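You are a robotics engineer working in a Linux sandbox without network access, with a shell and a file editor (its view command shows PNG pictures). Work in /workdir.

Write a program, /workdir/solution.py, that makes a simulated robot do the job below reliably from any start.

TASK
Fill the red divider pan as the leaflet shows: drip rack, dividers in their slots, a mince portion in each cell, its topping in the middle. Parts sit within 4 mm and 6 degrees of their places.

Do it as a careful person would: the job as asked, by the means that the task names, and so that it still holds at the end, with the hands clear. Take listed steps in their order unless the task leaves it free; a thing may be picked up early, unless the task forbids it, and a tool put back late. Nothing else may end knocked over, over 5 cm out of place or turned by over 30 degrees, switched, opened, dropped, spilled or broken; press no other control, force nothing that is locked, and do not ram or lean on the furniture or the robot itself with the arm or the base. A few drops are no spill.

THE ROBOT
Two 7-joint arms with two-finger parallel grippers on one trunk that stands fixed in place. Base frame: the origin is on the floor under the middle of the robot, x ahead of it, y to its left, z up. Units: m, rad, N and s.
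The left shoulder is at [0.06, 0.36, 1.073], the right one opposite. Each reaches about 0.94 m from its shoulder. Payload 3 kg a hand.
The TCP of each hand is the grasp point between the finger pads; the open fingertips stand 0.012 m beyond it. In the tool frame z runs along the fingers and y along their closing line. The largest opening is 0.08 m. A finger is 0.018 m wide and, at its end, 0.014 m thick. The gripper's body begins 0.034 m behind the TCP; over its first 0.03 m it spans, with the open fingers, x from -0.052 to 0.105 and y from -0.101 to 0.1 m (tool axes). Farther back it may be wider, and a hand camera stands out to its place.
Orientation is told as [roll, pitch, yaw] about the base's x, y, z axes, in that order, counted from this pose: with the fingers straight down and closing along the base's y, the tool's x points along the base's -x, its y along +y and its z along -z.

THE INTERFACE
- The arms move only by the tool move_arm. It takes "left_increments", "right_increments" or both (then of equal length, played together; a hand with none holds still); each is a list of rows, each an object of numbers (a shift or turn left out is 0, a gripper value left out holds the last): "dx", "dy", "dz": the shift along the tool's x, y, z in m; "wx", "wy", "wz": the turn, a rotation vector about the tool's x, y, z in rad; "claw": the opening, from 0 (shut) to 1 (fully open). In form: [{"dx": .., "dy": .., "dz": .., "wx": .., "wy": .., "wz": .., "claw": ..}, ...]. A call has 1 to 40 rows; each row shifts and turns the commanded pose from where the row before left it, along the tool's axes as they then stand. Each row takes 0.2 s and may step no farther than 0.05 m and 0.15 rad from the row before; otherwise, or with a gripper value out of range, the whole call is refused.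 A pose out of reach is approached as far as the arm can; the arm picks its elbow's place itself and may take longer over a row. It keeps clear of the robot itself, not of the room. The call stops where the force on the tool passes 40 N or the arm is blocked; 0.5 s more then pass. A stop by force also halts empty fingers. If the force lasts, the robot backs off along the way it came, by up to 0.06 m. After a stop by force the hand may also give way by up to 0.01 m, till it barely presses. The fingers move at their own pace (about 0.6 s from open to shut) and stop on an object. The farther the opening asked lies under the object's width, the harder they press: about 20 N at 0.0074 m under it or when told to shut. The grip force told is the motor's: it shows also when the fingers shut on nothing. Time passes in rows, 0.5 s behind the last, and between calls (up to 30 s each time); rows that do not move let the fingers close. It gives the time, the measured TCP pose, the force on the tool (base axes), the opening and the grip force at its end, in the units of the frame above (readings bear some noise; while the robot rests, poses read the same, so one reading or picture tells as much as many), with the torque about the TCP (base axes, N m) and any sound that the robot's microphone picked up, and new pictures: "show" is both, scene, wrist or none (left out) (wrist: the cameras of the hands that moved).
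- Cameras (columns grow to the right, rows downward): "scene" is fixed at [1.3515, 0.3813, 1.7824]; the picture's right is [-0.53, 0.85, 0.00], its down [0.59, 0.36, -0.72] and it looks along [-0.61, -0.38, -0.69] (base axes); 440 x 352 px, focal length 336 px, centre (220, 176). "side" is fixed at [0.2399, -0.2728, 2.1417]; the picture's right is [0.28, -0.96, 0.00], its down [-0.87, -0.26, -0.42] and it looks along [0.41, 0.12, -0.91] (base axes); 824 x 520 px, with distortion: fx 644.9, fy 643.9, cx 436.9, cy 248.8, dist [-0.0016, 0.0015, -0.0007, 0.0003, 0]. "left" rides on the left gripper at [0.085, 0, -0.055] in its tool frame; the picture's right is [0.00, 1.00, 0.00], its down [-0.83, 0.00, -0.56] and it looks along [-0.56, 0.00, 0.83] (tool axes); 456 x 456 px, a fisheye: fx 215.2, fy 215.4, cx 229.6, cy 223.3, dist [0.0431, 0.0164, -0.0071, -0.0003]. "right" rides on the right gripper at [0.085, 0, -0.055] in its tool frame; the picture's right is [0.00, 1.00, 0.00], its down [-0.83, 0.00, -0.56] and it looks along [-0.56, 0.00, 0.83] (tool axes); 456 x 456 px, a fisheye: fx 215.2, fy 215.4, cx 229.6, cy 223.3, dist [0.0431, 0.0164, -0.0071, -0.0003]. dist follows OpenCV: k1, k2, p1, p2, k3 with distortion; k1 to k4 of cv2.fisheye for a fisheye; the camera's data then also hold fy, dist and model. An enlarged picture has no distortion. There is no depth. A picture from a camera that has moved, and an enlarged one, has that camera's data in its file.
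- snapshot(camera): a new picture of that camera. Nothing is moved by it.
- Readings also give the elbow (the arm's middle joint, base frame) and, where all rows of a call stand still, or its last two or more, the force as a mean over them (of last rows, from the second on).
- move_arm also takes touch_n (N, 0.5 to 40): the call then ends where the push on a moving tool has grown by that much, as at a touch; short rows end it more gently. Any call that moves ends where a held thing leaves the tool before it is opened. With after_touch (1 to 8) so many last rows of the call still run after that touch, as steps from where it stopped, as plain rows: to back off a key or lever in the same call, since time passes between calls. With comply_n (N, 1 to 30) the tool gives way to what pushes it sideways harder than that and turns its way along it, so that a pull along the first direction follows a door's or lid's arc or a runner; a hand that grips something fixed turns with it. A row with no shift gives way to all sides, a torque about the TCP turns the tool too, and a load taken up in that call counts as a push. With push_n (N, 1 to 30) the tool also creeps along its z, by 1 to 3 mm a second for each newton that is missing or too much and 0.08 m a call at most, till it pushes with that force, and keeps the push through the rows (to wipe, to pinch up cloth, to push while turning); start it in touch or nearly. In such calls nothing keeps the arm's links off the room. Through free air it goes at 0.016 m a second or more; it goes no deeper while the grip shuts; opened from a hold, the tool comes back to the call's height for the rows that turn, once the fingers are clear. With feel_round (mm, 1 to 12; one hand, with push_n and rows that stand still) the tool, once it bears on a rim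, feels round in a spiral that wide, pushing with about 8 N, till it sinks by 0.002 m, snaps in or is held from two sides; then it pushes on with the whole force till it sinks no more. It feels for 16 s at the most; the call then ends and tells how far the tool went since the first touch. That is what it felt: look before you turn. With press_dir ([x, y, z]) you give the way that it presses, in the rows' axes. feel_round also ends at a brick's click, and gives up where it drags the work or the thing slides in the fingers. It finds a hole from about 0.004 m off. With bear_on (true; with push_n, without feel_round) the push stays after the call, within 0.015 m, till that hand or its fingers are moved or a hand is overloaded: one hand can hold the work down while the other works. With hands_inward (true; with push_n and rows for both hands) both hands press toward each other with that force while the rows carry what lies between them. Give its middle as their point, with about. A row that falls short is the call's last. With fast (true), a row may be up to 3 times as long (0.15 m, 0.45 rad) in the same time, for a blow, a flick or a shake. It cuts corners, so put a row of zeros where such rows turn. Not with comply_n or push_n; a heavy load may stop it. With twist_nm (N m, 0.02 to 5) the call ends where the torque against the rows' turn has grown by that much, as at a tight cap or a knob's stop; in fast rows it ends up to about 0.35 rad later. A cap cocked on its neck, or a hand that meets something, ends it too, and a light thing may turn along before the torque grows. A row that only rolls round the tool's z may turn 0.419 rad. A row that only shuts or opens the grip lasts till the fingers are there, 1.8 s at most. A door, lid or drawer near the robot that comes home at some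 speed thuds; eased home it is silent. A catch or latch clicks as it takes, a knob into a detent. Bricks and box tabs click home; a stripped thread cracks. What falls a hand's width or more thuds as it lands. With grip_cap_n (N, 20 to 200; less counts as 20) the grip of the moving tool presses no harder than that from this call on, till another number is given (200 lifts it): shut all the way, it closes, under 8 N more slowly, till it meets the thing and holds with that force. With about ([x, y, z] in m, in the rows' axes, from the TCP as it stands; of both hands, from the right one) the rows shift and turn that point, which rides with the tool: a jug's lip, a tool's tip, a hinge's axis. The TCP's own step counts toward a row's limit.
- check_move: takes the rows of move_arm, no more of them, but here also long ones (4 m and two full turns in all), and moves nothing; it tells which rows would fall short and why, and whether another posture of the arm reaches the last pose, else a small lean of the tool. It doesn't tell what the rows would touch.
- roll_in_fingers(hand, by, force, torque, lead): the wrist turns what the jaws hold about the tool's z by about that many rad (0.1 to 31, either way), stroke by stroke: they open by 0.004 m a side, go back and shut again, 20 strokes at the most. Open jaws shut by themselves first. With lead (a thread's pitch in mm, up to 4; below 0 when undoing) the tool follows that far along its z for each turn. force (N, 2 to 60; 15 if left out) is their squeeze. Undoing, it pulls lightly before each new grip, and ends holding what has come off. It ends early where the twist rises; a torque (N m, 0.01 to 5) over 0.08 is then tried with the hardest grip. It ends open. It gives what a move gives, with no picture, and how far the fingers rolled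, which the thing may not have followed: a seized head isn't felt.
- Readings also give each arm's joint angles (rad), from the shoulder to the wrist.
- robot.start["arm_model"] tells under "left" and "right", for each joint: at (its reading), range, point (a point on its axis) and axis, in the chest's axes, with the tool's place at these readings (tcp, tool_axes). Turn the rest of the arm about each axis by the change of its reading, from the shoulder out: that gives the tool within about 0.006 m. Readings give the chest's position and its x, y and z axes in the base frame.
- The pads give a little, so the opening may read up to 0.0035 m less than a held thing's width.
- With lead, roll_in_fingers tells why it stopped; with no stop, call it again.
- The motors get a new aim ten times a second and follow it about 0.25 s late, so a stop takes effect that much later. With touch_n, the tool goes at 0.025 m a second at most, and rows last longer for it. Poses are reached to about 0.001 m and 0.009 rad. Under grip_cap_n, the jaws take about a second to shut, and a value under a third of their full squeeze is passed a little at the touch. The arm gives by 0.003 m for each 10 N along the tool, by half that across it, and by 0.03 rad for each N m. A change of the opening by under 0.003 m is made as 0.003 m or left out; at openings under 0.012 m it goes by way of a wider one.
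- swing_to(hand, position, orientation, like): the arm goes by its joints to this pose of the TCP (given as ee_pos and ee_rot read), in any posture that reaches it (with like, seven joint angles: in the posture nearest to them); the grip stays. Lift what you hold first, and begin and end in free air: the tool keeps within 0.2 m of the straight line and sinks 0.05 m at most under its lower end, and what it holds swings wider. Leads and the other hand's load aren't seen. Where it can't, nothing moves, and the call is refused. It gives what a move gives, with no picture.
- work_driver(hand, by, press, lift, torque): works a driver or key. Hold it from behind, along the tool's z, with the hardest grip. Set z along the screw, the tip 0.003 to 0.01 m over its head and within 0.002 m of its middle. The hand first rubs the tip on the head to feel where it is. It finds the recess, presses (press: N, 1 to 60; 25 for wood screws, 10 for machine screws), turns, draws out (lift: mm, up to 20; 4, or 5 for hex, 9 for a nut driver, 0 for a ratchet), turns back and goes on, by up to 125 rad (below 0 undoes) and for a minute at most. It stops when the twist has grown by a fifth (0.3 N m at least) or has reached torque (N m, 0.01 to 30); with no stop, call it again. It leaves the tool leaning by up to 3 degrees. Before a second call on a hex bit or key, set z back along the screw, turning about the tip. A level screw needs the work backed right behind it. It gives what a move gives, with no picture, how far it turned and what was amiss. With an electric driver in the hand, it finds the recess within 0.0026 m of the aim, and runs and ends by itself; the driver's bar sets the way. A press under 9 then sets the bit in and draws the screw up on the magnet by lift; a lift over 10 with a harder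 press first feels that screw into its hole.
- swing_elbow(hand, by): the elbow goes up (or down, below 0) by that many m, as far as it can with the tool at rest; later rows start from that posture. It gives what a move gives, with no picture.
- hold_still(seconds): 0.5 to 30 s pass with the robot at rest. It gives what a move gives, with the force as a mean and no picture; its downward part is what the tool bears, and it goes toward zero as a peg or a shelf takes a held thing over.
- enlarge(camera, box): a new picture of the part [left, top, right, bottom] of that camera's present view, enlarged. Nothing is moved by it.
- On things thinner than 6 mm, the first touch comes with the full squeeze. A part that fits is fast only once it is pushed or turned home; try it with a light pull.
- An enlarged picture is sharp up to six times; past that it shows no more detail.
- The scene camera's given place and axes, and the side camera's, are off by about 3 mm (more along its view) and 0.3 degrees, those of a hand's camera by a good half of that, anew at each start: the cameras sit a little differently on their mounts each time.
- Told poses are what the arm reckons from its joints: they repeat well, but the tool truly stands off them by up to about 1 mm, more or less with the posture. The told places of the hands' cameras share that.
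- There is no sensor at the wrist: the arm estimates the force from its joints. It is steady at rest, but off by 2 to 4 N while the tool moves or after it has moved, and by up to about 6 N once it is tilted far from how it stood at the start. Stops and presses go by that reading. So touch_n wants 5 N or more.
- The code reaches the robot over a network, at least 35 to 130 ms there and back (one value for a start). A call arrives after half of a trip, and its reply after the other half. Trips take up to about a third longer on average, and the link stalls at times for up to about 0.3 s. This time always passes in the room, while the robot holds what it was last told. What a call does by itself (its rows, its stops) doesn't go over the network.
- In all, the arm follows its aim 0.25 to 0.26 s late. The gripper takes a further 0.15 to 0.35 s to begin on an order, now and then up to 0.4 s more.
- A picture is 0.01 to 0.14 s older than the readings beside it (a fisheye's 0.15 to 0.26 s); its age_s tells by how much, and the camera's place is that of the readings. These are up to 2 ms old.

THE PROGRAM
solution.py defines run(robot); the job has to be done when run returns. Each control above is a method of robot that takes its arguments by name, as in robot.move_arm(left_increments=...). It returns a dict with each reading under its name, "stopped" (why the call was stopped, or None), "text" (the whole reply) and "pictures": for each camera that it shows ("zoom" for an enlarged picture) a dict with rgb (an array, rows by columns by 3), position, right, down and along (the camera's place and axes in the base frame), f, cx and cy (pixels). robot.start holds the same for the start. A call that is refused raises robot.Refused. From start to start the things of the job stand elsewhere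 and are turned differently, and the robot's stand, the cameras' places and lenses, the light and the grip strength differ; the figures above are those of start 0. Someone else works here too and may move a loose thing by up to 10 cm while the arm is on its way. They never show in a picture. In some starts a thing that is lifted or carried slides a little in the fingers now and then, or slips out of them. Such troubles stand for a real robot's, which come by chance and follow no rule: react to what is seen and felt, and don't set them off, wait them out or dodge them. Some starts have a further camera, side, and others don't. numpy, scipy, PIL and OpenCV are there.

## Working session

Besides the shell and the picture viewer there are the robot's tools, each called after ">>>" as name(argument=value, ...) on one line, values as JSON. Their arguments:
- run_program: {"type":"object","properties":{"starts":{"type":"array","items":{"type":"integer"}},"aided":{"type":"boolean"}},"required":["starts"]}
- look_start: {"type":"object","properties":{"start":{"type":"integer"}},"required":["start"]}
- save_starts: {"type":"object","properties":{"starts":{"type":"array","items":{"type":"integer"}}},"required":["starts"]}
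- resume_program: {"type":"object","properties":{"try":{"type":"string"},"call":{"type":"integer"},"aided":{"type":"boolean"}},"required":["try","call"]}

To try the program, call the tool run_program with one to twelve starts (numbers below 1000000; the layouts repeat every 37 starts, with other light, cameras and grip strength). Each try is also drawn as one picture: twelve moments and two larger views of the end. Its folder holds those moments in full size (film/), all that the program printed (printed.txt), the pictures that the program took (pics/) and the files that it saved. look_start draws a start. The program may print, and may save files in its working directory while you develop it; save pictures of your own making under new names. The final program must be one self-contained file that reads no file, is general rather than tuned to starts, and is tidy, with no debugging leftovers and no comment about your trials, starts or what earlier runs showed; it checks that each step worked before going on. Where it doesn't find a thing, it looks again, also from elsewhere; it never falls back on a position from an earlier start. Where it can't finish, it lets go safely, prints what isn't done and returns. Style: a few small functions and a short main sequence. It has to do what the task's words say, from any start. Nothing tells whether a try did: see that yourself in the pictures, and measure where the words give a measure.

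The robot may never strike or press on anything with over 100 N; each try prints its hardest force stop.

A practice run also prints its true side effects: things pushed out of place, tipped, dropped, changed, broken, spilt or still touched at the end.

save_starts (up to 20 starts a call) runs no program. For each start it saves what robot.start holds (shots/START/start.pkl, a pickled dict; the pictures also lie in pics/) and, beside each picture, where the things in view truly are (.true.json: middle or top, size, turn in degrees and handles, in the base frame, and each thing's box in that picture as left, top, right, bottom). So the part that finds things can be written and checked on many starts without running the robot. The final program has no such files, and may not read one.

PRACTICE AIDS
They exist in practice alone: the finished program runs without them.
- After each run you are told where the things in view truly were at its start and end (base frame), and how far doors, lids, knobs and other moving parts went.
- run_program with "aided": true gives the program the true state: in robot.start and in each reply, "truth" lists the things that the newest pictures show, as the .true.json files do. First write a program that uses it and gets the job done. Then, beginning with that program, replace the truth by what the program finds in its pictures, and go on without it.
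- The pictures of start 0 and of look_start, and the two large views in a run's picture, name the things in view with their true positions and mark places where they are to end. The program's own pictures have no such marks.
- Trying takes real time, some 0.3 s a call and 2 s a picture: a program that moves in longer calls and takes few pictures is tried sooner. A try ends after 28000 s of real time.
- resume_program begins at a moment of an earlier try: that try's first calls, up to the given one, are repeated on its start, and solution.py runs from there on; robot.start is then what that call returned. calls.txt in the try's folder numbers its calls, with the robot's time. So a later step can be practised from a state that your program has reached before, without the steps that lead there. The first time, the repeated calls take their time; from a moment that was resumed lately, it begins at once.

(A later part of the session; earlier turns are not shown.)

```bash
cd /workdir; cat src/b_arm.py src/d_plan.py
```

```text
# ---------------------------------------------------------------- the arms

class Arm:
    REACH = 0.715  # from the shoulder to the wrist
    TWIST = 2.6  # the last joint's travel to either side

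    def __init__(self, robot, name, side):
        self.robot, self.name, self.side = robot, name, side
        self.shoulder = np.array([0.06, 0.36 * side, 1.073])
        self.home = frame(0.36, 0.48 * side, 1.2)
        self.reading, self.mount_errors = robot.start, []

    @property
    def pose(self):
        pose = frame(*self.reading[self.name + "_ee_pos"])
        pose[:3, :3] = Rotation.from_euler("xyz", self.reading[self.name + "_ee_rot"]).as_matrix()
        return pose

    @property
    def gap(self):
        return self.reading[self.name + "_finger_gap"]

    @property
    def squeeze(self):
        return self.reading[self.name + "_grasp_force"]

    def span(self, poses):
        """How far the wrist has to be from the shoulder for these poses of the hand."""
        up = poses[..., :3, 2]
        way = poses[..., :3, 3] + 0.207 * up - self.shoulder
        along = (way * up).sum(-1)
        return np.hypot(along, norm(way - along[..., None] * up, axis=-1) - 0.088)

    def twist(self, poses):
        """How far the last joint stands from the middle of its travel."""
        way = poses[..., :3, 3] + 0.207 * poses[..., :3, 2] - self.shoulder
        yaw = np.arctan2(poses[..., 1, 0] - poses[..., 0, 1], poses[..., 0, 0] + poses[..., 1, 1])
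        return wrapped(yaw - np.arctan2(way[..., 1], way[..., 0]) + self.side * np.pi / 4)

    def trespasses(self, poses):
        """Whether the hand in these poses comes too near to the other one at its home."""
        body = poses[..., :2, 3] + 0.1 * poses[..., :2, 2]
        return norm(body - self.home[:2, 3] * (1, -1), axis=-1) < 0.3

    def within_reach(self, pose):
        """The pose, drawn toward the shoulder as far as need be."""
        pose = pose.copy()
        while self.span(pose) > self.REACH:
            way = pose[:2, 3] - self.shoulder[:2]
            pose[:2, 3] -= way / norm(way) * MM
        return pose

    def path(self, goals, step):
        """Short steps from here through the goals that turn the hand the way its last joint allows."""
        poses = [self.pose]
        for goal in map(self.within_reach, goals):
            first, last = unframe(poses[-1]), unframe(goal)
            turn = self.twist(goal) - self.twist(poses[-1])
            way = np.r_[last[:5] - first[:5], turn + wrapped(last[5] - first[5] - turn)]
            count = int(max(norm(way[:3]), norm(way[3:]) * 0.3) / step) + 1
            poses += [self.within_reach(frame(*(first + way * (index + 1) / count))) for index in range(count)]
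        return np.array(poses)

    def send(self, rows, **options):
        """Play rows; False if the arm was stopped or fell short on the way."""
        for first in range(0, len(rows), 40):
            self.reading = self.robot.move_arm(**{self.name + "_increments": rows[first:first + 40]}, **options)
            if self.reading["stopped"] or self.name + " hand out of reach" in self.reading["text"]:
                return False
        return True

    def move(self, *goals, gap=None, step=0.035, **options):
        """Go through the poses in turn; False if the arm was stopped on the way."""
        poses, rows = self.path(goals, step), []
        for change in inv(poses[:-1]) @ poses[1:]:
            numbers = np.r_[change[:3, 3], Rotation.from_matrix(change[:3, :3]).as_rotvec()] * (-1, 1, -1, -1, 1, -1)
            rows.append(dict(zip(("dx", "dy", "dz", "wx", "wy", "wz"), numbers.tolist())))
        if gap is not None:
            rows[0]["claw"] = gap / 0.08
        return self.send(rows, **options)

    def hop(self, pose, height, **options):
        """Go up to that height, across and down to the pose; anew if the shoulder has wound up on the way."""
        for _ in range(2):
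            near = apart(pose, self.pose) < 0.03 and abs(self.twist(pose) - self.twist(self.pose)) < 0.3
            arrived = self.move(*(at_least(end, height) for end in (self.pose, pose) if not near), pose, **options)
            joints, high = self.reading[self.name + "_joint angles"], at_least(self.pose, 0.22)
            if abs(joints[0]) < 1.6:
                break
            self.move(high)
            with suppress(self.robot.Refused):
                self.reading = self.robot.swing_to(
                    hand=self.name, position=high[:3, 3].tolist(), like=[0, 0, 0, joints[3], 0, *joints[5:]],
                    orientation=Rotation.from_matrix(high[:3, :3]).as_euler("xyz").tolist())
        return arrived

    def settle(self, goal, touch):
        """Feel the way to the pose; False if something stays in the way."""
        for _ in range(4):
            before = self.pose
            if self.move(goal, touch_n=touch) or apart(self.pose, goal) < 0.0025:
                return True
            if apart(self.pose, before) < 0.0015:
                break
        return False

    def draw(self, motion):
        """Press down lightly from here, and keep pressing while the hand makes the motion."""
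        self.send([{}] * 3)
        press = dict(push_n=max(self.reading[self.name + "_wrist_force"][2] + 4, 1),
                     press_dir=(self.pose[2, :3] * (1, -1, 1)).tolist())
        self.send([{}] * 10, **press)
        self.move(motion @ self.pose, step=0.0017, **press)
        self.move(raised(self.pose, 0.03))

    def fingers(self, gap, **options):
        self.send([{"claw": float(np.clip(gap / 0.08, 0, 1))}], **options)

    def pinch(self, kind):
        """Shut the fingers on steel, or on food just far enough to bear it."""
        width, force = GRIPS[kind].width, GRIPS[kind].force
        if force is None:
            return self.fingers(0, grip_cap_n=200)
        asked = width - 0.0012 - force / 3300
        for _ in range(5):
            self.fingers(asked, grip_cap_n=20)
            self.reading = self.robot.hold_still(seconds=0.8)
            if self.squeeze > force or self.gap < width - 0.006:
                return
            asked -= min(force + 1.3 - self.squeeze, 4.5) / 3000
            self.fingers(self.gap + 0.005)

    def let_go(self, gap):
        self.fingers(gap)
        self.move(raised(self.pose, 0.012), touch_n=8)
        self.move(raised(self.pose, 0.04))

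    def take_from(self, other, grip):
        """Take over a divider from the other hand; the one that ends empty draws back. False if that is this one."""
        if self.move(grip @ frame(z=0.06), gap=0.024) and self.settle(grip, 8):
            self.pinch("divider")
        empty = other if self.has("divider") and self.gap < 0.005 else self
        empty.fingers(empty.gap + 0.02)
        empty.move(empty.pose @ frame(z=0.06))
        return empty is other

    def has(self, kind):
        return self.squeeze > 0.5 and self.gap > 0.5 * GRIPS[kind].width

    def view(self):
        """The last picture, with the camera's place set right by where the open fingers show."""
        view = View(self.reading["pictures"][self.name], self.pose, self.gap)
        if self.gap > 0.0797 and len(self.mount_errors) < 7:
            self.mount_errors.append(mount_error(view))
        view.eye -= self.pose[:3, :3] @ np.median(self.mount_errors or [np.zeros(3)], 0)
        return view

    def magnify(self, points):
        """The part of the last picture that shows these points, enlarged."""
        pixels = self.view().project(points)
        part = np.clip([*pixels.min(0) - 15, *pixels.max(0) + 15], 0, len(self.view().rgb)).astype(int).tolist()
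        return View(self.robot.enlarge(camera=self.name, box=part)["pictures"]["zoom"], self.pose, self.gap)

    def look(self):
        self.send([{}] * 5, show="wrist")
        return self.view()


# ---------------------------------------------------------------- planning grips

NO_WAY = 100  # the cost of a pose that is out of reach or blocked


def surface(parts):
    """Points all over the undersides and flanks of these parts."""
    points = []
    for part in parts:
        low, high = part[part[:, 2] == part[:, 2].min()], part[part[:, 2] == part[:, 2].max()]
        for share in (0, 0.15, 0.4, 0.7, 1):
            level = low + share * (high - low) if len(part) == 8 else part * (1, 1, share)
            xs, ys = (np.linspace(a, b, int((b - a) / 0.006) + 2) for a, b in zip(level.min(0)[:2], level.max(0)[:2]))
            flank = share > 0 and np.ptp(xs) > 0.023
            points += product(xs[[0, -1]] if flank else xs, ys, level[:1, 2])
    return np.array(points)


@lru_cache
def hand_points(gap):
    return surface(hand_parts(gap))


class Relief:
    """How high things stand on and around the board, on a grid of 1 mm."""
    CORNER, SIZE = np.array([0.3, -0.6]), (900, 1500)

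    def __init__(self, board, things):
        self.board = board
        heights = np.full(self.SIZE, COUNTER, np.float32)
        parts = [apply(board, box((-110, 110), (-420, 420), (0,)))]
        parts += [apply(board @ frame(x, y), box((-8, 8), (-58, 58), (12,))) for x, y in HOLDERS]
        parts += [part for thing in things for part in thing.parts()]
        for part in sorted(parts, key=lambda part: part[:, 2].max()):
            outline = cv2.convexHull(np.column_stack(self.cells(part)[::-1]).astype(np.int32))
            cv2.fillConvexPoly(heights, outline, part[:, 2].max())
        self.grown = np.stack([cv2.dilate(heights, cv2.getStructuringElement(cv2.MORPH_ELLIPSE, (2 * mm + 1,) * 2))
                               for mm in (0, 3, 7)])

    def cells(self, points):
        cells = np.clip(np.rint((points[..., :2] - self.CORNER) / MM), 0, np.subtract(self.SIZE, 1)).astype(int)
        return cells[..., 0], cells[..., 1]

    def overlap(self, points):
        """How far the points would have to rise to be clear of things by 0, by 3 and by 7 mm all round."""
        rows, columns = self.cells(points)
        return np.maximum((self.grown[:, rows, columns] - points[..., 2]).max(-1), 0)

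    def risk(self, points):
        """How deep the points reach behind and beside the board, where other kitchen things stand."""
        local = apply(inv(self.board), points[..., ::5, :])
        outside = np.maximum(local[..., 0] - BOARD_HALF[0], abs(local[..., 1]) - BOARD_HALF[1])
        return np.maximum(np.minimum(2 * (outside - 0.03), 0.2) - local[..., 2], 0).max(-1)


def leanings(tips, offsets=(0,)):
    """Poses of the hand with its fingertips this high, leaning more or less about the closing line."""
    return np.array([frame(0, y, tips + 0.0125 * np.cos(lean) + 0.009 * abs(np.sin(lean)), pitch=lean)
                     for y in offsets for lean in np.radians([0, 10, -10, 20, -20, 30, -30, 40, -40, 50, -50])])


def holds(kind):
    """The ways to hold a thing, as poses of the hand in its frame."""
    return leanings(GRIPS[kind].tips, GRIPS[kind].offsets)[:1 if kind == FALLEN else None]


UPENDED = holds("divider")[1]  # the hold in which a fallen divider ends
BY_END = frame(0.042, 0, 0.0245, pitch=np.pi / 2, yaw=np.pi)  # the other hand's hold on it meanwhile


def turns(kind):
    """The turns under which a thing looks the same."""
    return np.array([frame(yaw=yaw) for yaw in np.radians(range(0, 360, 15 if kind in TOPPINGS else 180))])


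def effort(arms, poses, rise):
    """For each arm, what it costs to come straight down by rise into these poses."""
    above = poses.copy()
    above[..., 2, 3] += rise
    lean, costs = np.arccos(np.clip(poses[..., 2, 2], -1, 1)), []
    flat_view = 40 * np.maximum(0.04 - poses[..., 2, :3] @ CAMERA[:3, 3], 0)
    for arm in arms:
        span, twist = np.maximum(arm.span(poses), arm.span(above)), abs(arm.twist(poses))
        beyond = (span > arm.REACH - 0.003) | (twist > arm.TWIST) | (lean > 0.9) | arm.trespasses(poses)
        costs.append(4 * lean ** 2 + 0.1 * twist ** 2 + 1900 * np.maximum(span - 0.675, 0) ** 2 + NO_WAY * beyond)
    return np.array(costs) + flat_view


def hindrance(poses, gap, relief):
    """What it costs that the hand in these poses comes near to things."""
    points = apply(poses, hand_points(gap))
    touching, close, near = relief.overlap(points)
    return NO_WAY * (touching > 0) + 1000 * touching + 2 * (close > 0) + (near > 0) + 30 * relief.risk(points)


def ways_to_take(arms, kind, pose, relief):
    """For each arm, hold and turn the cost, and for each hold and turn the hand's pose and opening."""
    poses, gaps = pose @ turns(kind) @ holds(kind)[:, None], GRIPS[kind].width + np.array([0.016, 0.007])
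    costs = np.array([hindrance(poses, gap, relief) + price for price, gap in enumerate(gaps)])
    propped = kind == FALLEN and pose[2, 2] < 1
    return effort(arms, poses, 0.035) + costs.min(0) + NO_WAY * propped, poses, gaps[costs.argmin(0)]


def ways_to_put(arms, kind, goal, relief, grips=None):
    """For each arm, hold and turn the cost, and the hand's poses, as low as it can go over the goal."""
    rolls = (0, 0.1, -0.1) if kind == "mince" else (0,)
    places = np.concatenate([goal @ frame(roll=roll) @ turns(kind) for roll in rolls])
    poses = places @ (holds(kind) if grips is None else grips)[:, None]
    points = apply(poses, hand_points(GRIPS[kind].width + 0.008)) - (0, 0, MM)
    _, drop, close = relief.overlap(points)
    poses[..., 2, 3] += drop
    cost = (200 if kind == "mince" else 500) * drop + (close > drop + MM) + 30 * relief.risk(points)
    cost += np.repeat(60 * np.abs(rolls), len(turns(kind)))
    return effort(arms, poses, np.maximum(BOARD + 0.068 - goal[2, 3] - drop, 0.01)) + cost, poses


def onward(arms, kind, goal, relief):
    """For each arm and hold, what it costs to put a thing at the goal. A fallen divider has to be upended first."""
    if kind == FALLEN:
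        return 30 + ways_to_put(arms, "divider", goal, relief, UPENDED[None])[0].min(2)
    return ways_to_put(arms, kind, goal, relief)[0].min(2)


def way_to_slide(arms, thing, motion, relief):
    """Arm and hand pose for pressing on a thing's top, a little behind its middle, and drawing it along; or None."""
    way = (motion @ thing.pose - thing.pose)[:3, 3] @ thing.pose[:3, :3]
    top = thing.pose @ frame(*np.clip(-0.15 * way[:2], -0.008, 0.008), SHAPES[thing.kind][0][:, 2].max())
    poses = frame(*top[:3, 3]) @ turns(TOPPINGS[0]) @ leanings(0)[:, None]
    costs = sum(effort(arms, ends, 0.01) + hindrance(ends, 0, relief) for ends in (poses, motion @ poses))
    best = np.unravel_index(costs.argmin(), costs.shape)
    return (arms[best[0]], poses[best[1:]]) if costs[best] < NO_WAY else None


def free(kind, places, relief, margin):
    """Whether such a thing would lie on the board at these places, and clear of others by that margin (0, 1 or 2)."""
    footprint = np.array(list(product(np.linspace(-1, 1, 13), np.linspace(-1, 1, 9), [1])))
    points = apply(places, footprint * (*SHAPES[kind][0].max(0)[:2] - 0.002, MM))
    on_board = (abs(apply(inv(relief.board), points)[..., :2]) < BOARD_HALF).all((-1, -2))
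    return on_board, relief.overlap(points)[margin] == 0


def stopovers(kind, relief):
    """Free places on the board, those first that lie nearest to both shoulders."""
    places = np.array([relief.board @ frame(x, y, yaw=yaw) for x, y, yaw in product(
        np.arange(-0.08, 0.09, 0.02), np.arange(-0.38, 0.39, 0.02), np.radians(range(0, 180, 30)))])
    places = places[np.logical_and(*free(kind, places, relief, 2))]
    return places[np.argsort(np.hypot(places[:, 0, 3] - 0.06, abs(places[:, 1, 3]) + 0.36))]


def route(arms, kind, pose, goal, relief):
    """The cost of getting a thing to its goal, and the stopover at which it had best be gripped anew, if any."""
    take, put = ways_to_take(arms, kind, pose, relief)[0].min(2), onward(arms, kind, goal, relief)
    routes, least = [((take + put).min(), None)], take.min() + put.min()
    for place in stopovers(kind, relief)[:200:5] if kind in FOOD and take.min() < NO_WAY else ():
        if min(cost for cost, _ in routes) < least + 8:
            break
        first = take + onward(arms, kind, place, relief)
        second = ways_to_take(arms, kind, place, relief)[0].min(2) + put
        routes.append((first.min() + second.min() + 6, place))
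    return min(routes, key=lambda option: option[0])


def best_shift(arms, thing, relief):
    """The slide after which a thing that can't be gripped lies best for a grip; never toward the counter's edge."""
    x, y, z, *_, yaw = unframe(thing.pose)
    lengths = (0.025, 0.045) if thing.kind in FOOD else (0.04, 0.065, 0.09, 0.115)
    options = []
    for angle, length in product(np.radians(range(0, 360, 30)), lengths):
        way = np.array([np.cos(angle), np.sin(angle)]) * length
        stages = ((0.3, max(z + 0.003, BOARD)), (0.6, max(z + 0.003, BOARD)), (1, BOARD))
        places = np.array([frame(*(x, y) + share * way, level, yaw=yaw) for share, level in stages])
        on_board, clear = free(thing.kind, places, relief, 0)
        if way[0] > -MM or x + 1.2 * way[0] > relief.board[0, 3] - BOARD_HALF[0] + 0.025:
            cost = ways_to_take(arms, thing.kind, places[-1], relief)[0].min() + 100 * way[0]
            options.append((cost + 40 * ~on_board[-1] + NO_WAY * (~clear).sum(), frame(*way * 1.2)))
    motions = (motion for _, motion in sorted(options, key=lambda option: option[0]))
    return next((motion for motion in motions if way_to_slide(arms, thing, motion, relief)), np.eye(4))


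def carriage(arm, kind, hold, end, relief, detours):
    """Poses that bring a held thing to above the end, low, and by the detour that crosses the fewest things."""
    load, ways = apply(inv(hold), surface(SHAPES[kind])), []
    for detour in detours:
        poses = arm.path([detour @ end, end], 0.025)
        poses[:, 2, 3] = COUNTER
        points = apply(poses, np.vstack([load, hand_points(round(arm.gap, 3))]))
        heights = COUNTER + np.maximum(relief.overlap(points)[2], relief.risk(points)) + 0.015
        heights[-1] = max(heights[-1], end[2, 3] + 0.008)
        poses[:, 2, 3] = np.maximum.reduce([np.pad(heights, 2, "edge")[k:k + len(heights)] for k in range(5)])
        below = relief.grown[0][relief.cells(points[:, :len(load)])]
        middles = apply(inv(relief.board), (poses @ inv(hold))[:, :3, 3])
        cost = 1 + 8 * (below > BOARD + 0.02).any(1) + 40 * (middles[:, 0] < -BOARD_HALF[0])
        ways.append((cost.sum() + 100 * (arm.span(detour @ end) > arm.REACH), poses))
    return min(ways, key=lambda way: way[0])[1]


ENTRIES = {  # the point (x, z) that a part is tipped about; then the tip, the shift and the height of each stage
    "rack": ((0, 0.008), [(0.35, 0, 0.085), (0.35, 0, 0.024), (0, 0, 0.02)]),
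    "divider": ((0.05, 0), [(0.26, -0.004, 0.064), (0.26, -0.004, 0.042), (0.085, 0.003, 0.042), (0, 0.003, 0.037)]),
}


def way_down(arm, kind, hold, aim, inward, relief):
    """The poses by which a held thing is lowered to the aim, the first of them still clear above it.

    Rack and dividers have little room, so they go in one side first. Mince comes down beside the rack's handle.
    """
    part, beside = aim @ inv(hold), inward @ aim
    if kind in ENTRIES:
        (x, z), stages = ENTRIES[kind]
        ways = np.array([[part @ frame(side * (x + shift), 0, z + height, pitch=side * tip) @ frame(-side * x, 0, -z)
                          for tip, shift, height in stages] for side in (1, -1)]) @ hold
        costs = effort([arm], ways, 0)[0] + hindrance(ways, GRIPS[kind].width, relief)
        return [*ways[costs.sum(1).argmin()], aim]
    clear = max(BOARD + 0.068 - part[2, 3], 0) if kind == "mince" else 0.002
    way = [raised(beside, clear), raised(aim, clear)] if apart(aim, beside) > MM else []
    return [raised(beside, arm.pose[2, 3] - beside[2, 3]), *way, aim]
```

```bash
cd /workdir; cat dev/aidlib.py dev/spy.py dev/vt.py dev/logs.py dev/summ.py dev/sub.py; ls runs | tail -30
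```

```text
NAMES = {'red divider pan': 'pan', 'drip rack': 'rack', 'pan divider': 'divider', 'mince portion': 'mince', 'onion slice': 'onion',
         'green pepper ring': 'green pepper', 'boiled egg slice': 'egg', 'orange pepper ring': 'orange pepper'}
HEIGHT = dict(pan=.062, rack=.084, divider=.049, mince=.042)


def true_pose(t, board):
    kind = NAMES[t['name']]
    yaw = np.radians(t['yaw']) + (0 if kind == 'divider' else np.pi / 2)
    e = (inv(board) @ [*t['centre'], 1])[:2]
    out = np.array([np.sign(e[0]), 0]) if abs(e[0]) - .11 > abs(e[1]) - .42 else np.array([0, np.sign(e[1])])
    if kind == 'rack':
        out = np.array([-np.sin(yaw), np.cos(yaw)]); out *= np.sign(out[1])
    tilt = np.radians(t['tilt']) * np.array([-out[1], out[0]])
    return frame(*t['centre'], *tilt, wrapped(yaw, np.pi)) @ frame(z=-HEIGHT.get(kind, .011) / 2)


def true_board(T):
    b = [t for t in T if t['name'] == 'long yellow board']
    if b:
        return frame(*b[0]['centre'][:2], BOARD, yaw=np.radians(b[0]['yaw'] + 90))
    dv = sorted([t['centre'] for t in T if t['name'] == 'pan divider'])
    return frame(dv[0][0] + .085, dv[0][1] - .29, BOARD)


import pickle, time
LOG = []; KITCHEN = []; LAST = {}
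def note(*a):
    t = max(arm.reading['time_s'] for arm in KITCHEN[0].arms)
    print(f'{t:.0f}', *[np.round(x, 2).tolist() if isinstance(x, (np.ndarray, float, np.floating)) else x for x in a], file=open('notes.txt', 'a'))
def things_of(r):
    t = r.get('truth') or []
    return t['things'] if isinstance(t, dict) else t
def versus(thing):
    k = KITCHEN[0]; c = [t for T in LAST.values() for t in T if NAMES.get(t['name']) in alike(thing.kind)]
    if not c: return ''
    mid = apply(thing.pose, np.array([[0, 0, HEIGHT.get(thing.kind, .002 if thing.kind == FALLEN else .011) / 2]]))[0]
    t = min(c, key=lambda t: norm(t['centre'] - mid)); x = unframe(thing.pose)
    yaw = 0 if thing.kind in TOPPINGS else np.degrees(wrapped(x[5] - unframe(true_pose(t, k.board))[5], np.pi))
    return f"err{((mid - t['centre']) / MM).round(1).tolist()} tilt {np.degrees(norm(x[3:5])):.0f}/{t['tilt']} yaw {yaw:.1f}"
def spy(cls, name):
    def deco(f):
        old = getattr(cls, name)
        setattr(cls, name, lambda self, *a, **k: f(old, self, *a, **k))
    return deco
@spy(Kitchen, '__init__')
def _(old, self, robot): old(self, robot); KITCHEN.append(self)
@spy(Arm, 'view')
def _(old, self):
    v = old(self); k = KITCHEN[0]; T = things_of(self.reading); f = __import__('sys')._getframe(2); chain = []
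    while f and len(chain) < 12: chain.append(f.f_code.co_name); f = f.f_back
    label = next((c for c in chain if c in ('around', 'survey', 'inspect', 'approach', 'put', 'find_board', 'check_pan', 'fetch')), chain[0])
    if label not in ('survey', 'around'): LAST.clear()
    LAST[len(LOG) % 4] = T; p = v.lens; TRACE.clear()
    LOG.append(dict(label=label, kind=getattr(k, 'now', None), pic=dict(p, rgb=cv2.imencode('.png', p['rgb'])[1]), truth=T, arm=self.name, pose=self.pose, gap=self.gap,
                    shift=self.pose[:3, :3].T @ (v.eye - p['position']), things=[(t.kind, t.pose) for t in k.others()], board=k.board, placed={tuple(s): t.pose for s, t in k.placed.items()}, t=self.reading['time_s']))
    pickle.dump(LOG[-1], open('log.pks', 'ab')); LOG[-1] = None
    return v
@spy(Arm, 'send')
def _(old, self, rows, **o):
    r = old(self, rows, **o)
    if not r: note('STOP', str(self.reading['stopped'] or [v for k, v in self.reading.items() if 'reach' in k]).split('hand):')[-1][:34 if self.reading['stopped'] else 150], self.pose[:3, 3] * 1000, self.gap * 1000, self.squeeze)
    if not r: print(self.reading['time_s'], rows[0], o, self.reading['stopped'], file=open('stops.txt', 'a'))
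    if self.reading.get('sound'): note('SOUND', self.reading['sound'])
    return r
@spy(Arm, 'pinch')
def _(old, self, kind): old(self, kind); note('pinch', self.name, self.gap * 1000, self.squeeze, 'lean', np.degrees(unframe(self.pose)[3:]).round())
@spy(Kitchen, 'survey')
def _(old, self, *a):
    old(self, *a); note('SURVEY', len(LOG) - 1, 'missing', [s.kind for s in STEPS if self.missing(s.kind)])
    for t in self.others():
        v = versus(t)
        if t not in self.placed.values() and v and (norm(eval(v[3:v.index(']') + 1])) > 3.5 or abs(eval(v.split()[-3].replace('/', '-'))) > 5): note('  ', t.kind, v)
@spy(Kitchen, 'measure')
def _(old, self, thing, views, *a):
    q = old(self, thing, views, *a)
    if not a: note('pre', len(LOG) - 1, thing.kind, q, versus(thing))
    return q
def lastq(): return round(TRACE[-1], 2) if TRACE and np.isscalar(TRACE[-1]) else None
@spy(Cook, 'measure_held')
def _(old, self, arm, thing, hold, view):
    h = old(self, arm, thing, hold, view); d = unframe(hold @ inv(h)); note('held', len(LOG) - 1, lastq(), (d[:3] / MM).round(1), np.degrees(d[3:]).round(), versus(thing)); return h
@spy(Cook, 'check_pan')
def _(old, self, *a, **k):
    b = self.pan.pose; r = old(self, *a, **k)
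    note('pan' if r and apart(b, self.pan.pose) < .0025 else 'PAN', r, lastq(), (self.pan.pose - b)[:2, 3] / MM, versus(self.pan))
    return r
@spy(Kitchen, 'inspect')
def _(old, self, s):
    old(self, s); q = lastq()
    c = [t for T in LAST.values() for t in T]; tr = ''
    pan = [t for t in c if NAMES.get(t['name']) == 'pan']; mine = [t for t in c if NAMES.get(t['name']) == s.kind]
    if pan and mine:
        P = max(true_pose(pan[0], self.board) @ turns('mince'), key=lambda P: np.trace(P.T @ self.pan.pose)) @ frame(0, s.along, s.height + HEIGHT.get(s.kind, .011) / 2)
        t = min(mine, key=lambda t: norm(t['centre'] - P[:3, 3])); tr = f"true {(apply(inv(P), np.array([t['centre']]))[0] / MM).round(1).tolist()} {t['tilt']} {wrapped(t['yaw'] - pan[0]['yaw'], 90) * (s.kind not in TOPPINGS):.0f}"
    note('PUT' if self.sits(s, .6) else 'BAD', len(LOG) - 1, s.kind, round(s.along * 1000), q, *([(self.offset(s)[:3] / MM).round(1), np.degrees(self.offset(s)[3:]).round()] if s in self.placed else ['unseen']), tr)
@spy(Cook, 'fill')
def _(old, self, step): self.now = step.kind; return old(self, step)
@spy(Cook, 'slide')
def _(old, self, thing, motion): note('SLIDE', thing.kind, (motion @ thing.pose - thing.pose)[:2, 3] / MM); old(self, thing, motion)
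@spy(Cook, 'lower')
def _(old, self, arm, kind, way):
    r = old(self, arm, kind, way)
    if not r: note('BLOCKED', kind, (arm.pose - way[-1])[:3, 3] / MM)
    return r
@spy(Cook, 'put')
def _(old, self, arm, thing, hold, step, stopover=None):
    r = old(self, arm, thing, hold, step, stopover)
    if not r or stopover is not None: note('LOST' if not r else 'RELAY', thing.kind)
    return r
@spy(Arm, 'take_from')
def _(old, self, other, grip):
    r = old(self, other, grip); note('TAKE_FROM', r, self.name)
    return r
@spy(Arm, 'hop')
def _(old, self, *a, **k):
    t = self.reading['time_s']; r = old(self, *a, **k); j = self.reading[self.name + '_joint angles']
    if abs(j[0]) > 1.2 or not r: note('HOP', r, self.name, j)
    return r
plain_top = top_side
def top_side(view, pose):
    r = plain_top(view, pose); note('TOP', r, (np.array(TRACE[-4:]) / MM).round(2), {k: v for k, v in view.lens.items() if k in ('f', 'fy', 'cx', 'cy', 'model', 'dist')}, view.rgb.shape)
    pickle.dump((view.lens, view.hand, view.gap, pose), open('zoom%d.pkl' % len(LOG), 'wb')); return r
plain_run = run
def run(robot):
    try: plain_run(robot)
    finally: note('cpu', time.process_time(), __import__('resource').getrusage(0).ru_maxrss // 1000)
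@spy(Kitchen, 'hunt')
def _(old, self, views):
    n = len(self.loose); old(self, views); note('HUNT', len(LOG) - 1, lastq(), *[(t.kind, versus(t)) for t in self.loose[n:]])
@spy(Cook, 'nudge')
def _(old, self, step): note('NUDGE', step.kind, self.offset(step)[:2] / MM); old(self, step)
plain_straighten = straighten
def straighten(arm, hold, relief):
    h = plain_straighten(arm, hold, relief); note('STRAIGHTEN', (inv(hold) @ h)[2, 3] / MM, arm.pose[:3, 3] * 1000); return h
import sys,time; sys.path.insert(0,'/workdir/dev')
import numpy as np
np.set_printoptions(precision=2,suppress=True,linewidth=200)
from logs import *
for f in ('src/a_geom.py','src/b_arm.py','src/c_vision.py','src/d_plan.py','src/e_job.py','dev/aidlib.py'): exec(open('/workdir/'+f).read())
RUNS=['011_start0','011_start1','011_start3']+['012_start%d'%s for s in (2,4,7,9,12,14,15,17,21,27,31,36)]
def mkview(e,shift=None):
    v=View(e['pic'],e['pose'],e['gap'])
    if shift is not None: v.eye=v.eye+e['pose'][:3,:3]@shift
    return v
def truths(e): return [Thing(NAMES[t['name']],true_pose(t,e['board'])) for t in e['truth'] if t['name'] in NAMES]
def draw(view,n=1,sc=3,pad=25,size=None,text='',gamma=.75):
    tr=[t for t in TRACE if t[0] is view][-n:]
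    if not tr: return np.zeros((50,50,3),np.uint8)
    uv=np.vstack([view.project(t[1]) for t in tr]); lo=np.maximum(uv.min(0)-pad,0).astype(int); hi=np.minimum(uv.max(0)+pad,455).astype(int)
    if size:
        c=(lo+hi)//2; h=max(hi-lo)//2; lo=np.maximum(c-h,0); hi=np.minimum(c+h,455); sc=size/max(hi-lo)
    im=cv2.resize(view.lens['rgb'][lo[1]:hi[1],lo[0]:hi[0]],None,fx=sc,fy=sc,interpolation=cv2.INTER_CUBIC); im=(255*(im/255.)**gamma).astype(np.uint8)
    for t in tr:
        a=(view.project(t[1])+.5-lo)*sc; b=(view.project(t[1]+t[2]*t[3][:,None])+.5-lo)*sc
        for p,q,c in zip(a,b,t[4]):
            cv2.circle(im,tuple(np.int32(p)),1,(0,255,255) if c>.3 else (0,90,255) if c>.08 else (255,0,255),-1)
            if c>.08: cv2.line(im,tuple(np.int32(p)),tuple(np.int32(q)),(255,255,255),1)
    return tag(im,text)
def err(P,Q,kind):
    o=unframe(inv(Q)@P); o[5]=0 if kind in TOPPINGS else wrapped(o[5],np.pi)
    c=np.array([[0,0,HEIGHT.get(kind,.011)/2]])
    return np.r_[(apply(inv(Q)@P,c)-c)[0]/MM,np.degrees(o[3:])]
import common
def startview(s,arm):
    st=common.start(s); P=frame(*st[arm+'_ee_pos']); P[:3,:3]=Rotation.from_euler('xyz',st[arm+'_ee_rot']).as_matrix()
    return View(st['pictures'][arm],P,st[arm+'_finger_gap'])
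def calib(v):
    keep=v.fingers; v.fingers=v.fingers[4:]
    P,q=fit(FINGERS,v.hand,[v],(2,2,2,.01,.01,.01),.003); v.fingers=keep
    return -(inv(v.hand)@P)[:3,3],q
def load(r):
    L=log(r); sh={}
    if 'shift' in L[0]: return L
    for arm in ('left','right'):
        vs=[startview(int(r[9:]),arm)]+[mkview(e) for e in L if e['arm']==arm and e['label']=='survey'][:2]
        sh[arm]=np.median([calib(v)[0] for v in vs],0)
    for e in L: e['shift']=sh[e['arm']]
    return L
def V(e): return mkview(e,e['shift'])
def nearest_true(e,kind,P=None):
    c=[t for t in truths(e) if t.kind==kind]
    return min(c,key=lambda t:0 if P is None else norm(t.pose[:3,3]-P[:3,3])) if c else None
import pickle,glob,cv2,numpy as np
def log(run):
    f=glob.glob(f'/workdir/runs/{run}/log.pk?')[0]
    if f.endswith('l'): L=pickle.load(open(f,'rb'))
    else:
        L=[]; h=open(f,'rb')
        while h.peek(1): L.append(pickle.load(h))
    for e in L:
        e['pic']['rgb']=cv2.imdecode(e['pic']['rgb'],1)
    return L
def sheet(ims,cols,out='/workdir/out/a.png',sc=1):
    ims=[cv2.resize(np.ascontiguousarray(i),None,fx=sc,fy=sc,interpolation=cv2.INTER_CUBIC if sc>1 else cv2.INTER_AREA) for i in ims]
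    h,w=max(i.shape[0] for i in ims),max(i.shape[1] for i in ims)
    ims=[np.pad(i,((0,h-i.shape[0]),(0,w-i.shape[1]),(0,0))) for i in ims]
    while len(ims)%cols: ims.append(np.zeros_like(ims[0]))
    cv2.imwrite(out,np.vstack([np.hstack(ims[i:i+cols]) for i in range(0,len(ims),cols)])[:,:,::-1])
def tag(im,t):
    im=im.copy(); cv2.putText(im,t,(3,14),0,.45,(255,255,0),1); return im
if __name__=='__main__':
    import sys
    L=log(sys.argv[1])
    if len(sys.argv)==2: print(' '.join(f"{i}:{e['label']}-{(e['kind'] or '')[:3]}" for i,e in enumerate(L)))
    else: sheet([tag(L[int(i)]['pic']['rgb'][30:380],f"{i} {L[int(i)]['label']} {L[int(i)]['kind']}") for i in sys.argv[2:]],4)
import glob,re,sys,numpy as np
for f in sorted(glob.glob(f'runs/{sys.argv[1]}_*/notes.txt'),key=lambda f:int(f.split('start')[1].split('/')[0])):
    last={}; ev={}
    for l in open(f):
        w=l.split()
        if w[1] in('PUT','BAD') and 'true' in l:
            m=re.search(r'true (\[.*?\]) (\S+) (\S+)',l); k=re.search(r'(?:PUT|BAD) \d+ (\D+ -?\d+)',l).group(1)
            last[k]=(np.hypot(*eval(m.group(1))[:2]),abs(eval(m.group(1))[2]),float(m.group(2)),abs(float(m.group(3))))
        if w[1] in('LOST','BLOCKED','SLIDE','NUDGE','RELAY','HUNT','DROPPING'): k=w[1][:4]+':'+(w[2][:3] if w[1]!='HUNT' else ''); ev[k]=ev.get(k,0)+1
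        if w[1] in('SURVEY','PAN','HOP','SOUND'): ev[w[1]]=ev.get(w[1],0)+1
    a=np.array(list(last.values()) or [[0]*4]); worst=max(last,key=lambda k:last[k][0]) if last else ''
    print(f[9:-10],len(last),a.max(0).round(1),worst,' '.join(f'{k}={v}' for k,v in ev.items()),open(f[:-9]+'printed.txt').read()[:200].replace('\n','|'))
def sub(f,a,b):
    s=open(f).read(); assert s.count(a)==1,(f,a,s.count(a)); open(f,'w').write(s.replace(a,b))
A,B,C,D,J=('/workdir/src/%s.py'%n for n in ('a_geom','b_arm','c_vision','d_plan','e_job'))
041_start91
041_start92
041_start93
041_start94
042_start92
043_start100
043_start101
043_start102
043_start103
043_start104
043_start105
043_start106
043_start95
043_start96
043_start97
043_start98
043_start99
044_start92
045_start107
045_start108
045_start109
045_start110
045_start111
045_start112
045_start113
045_start114
045_start115
045_start116
045_start117
045_start118
```

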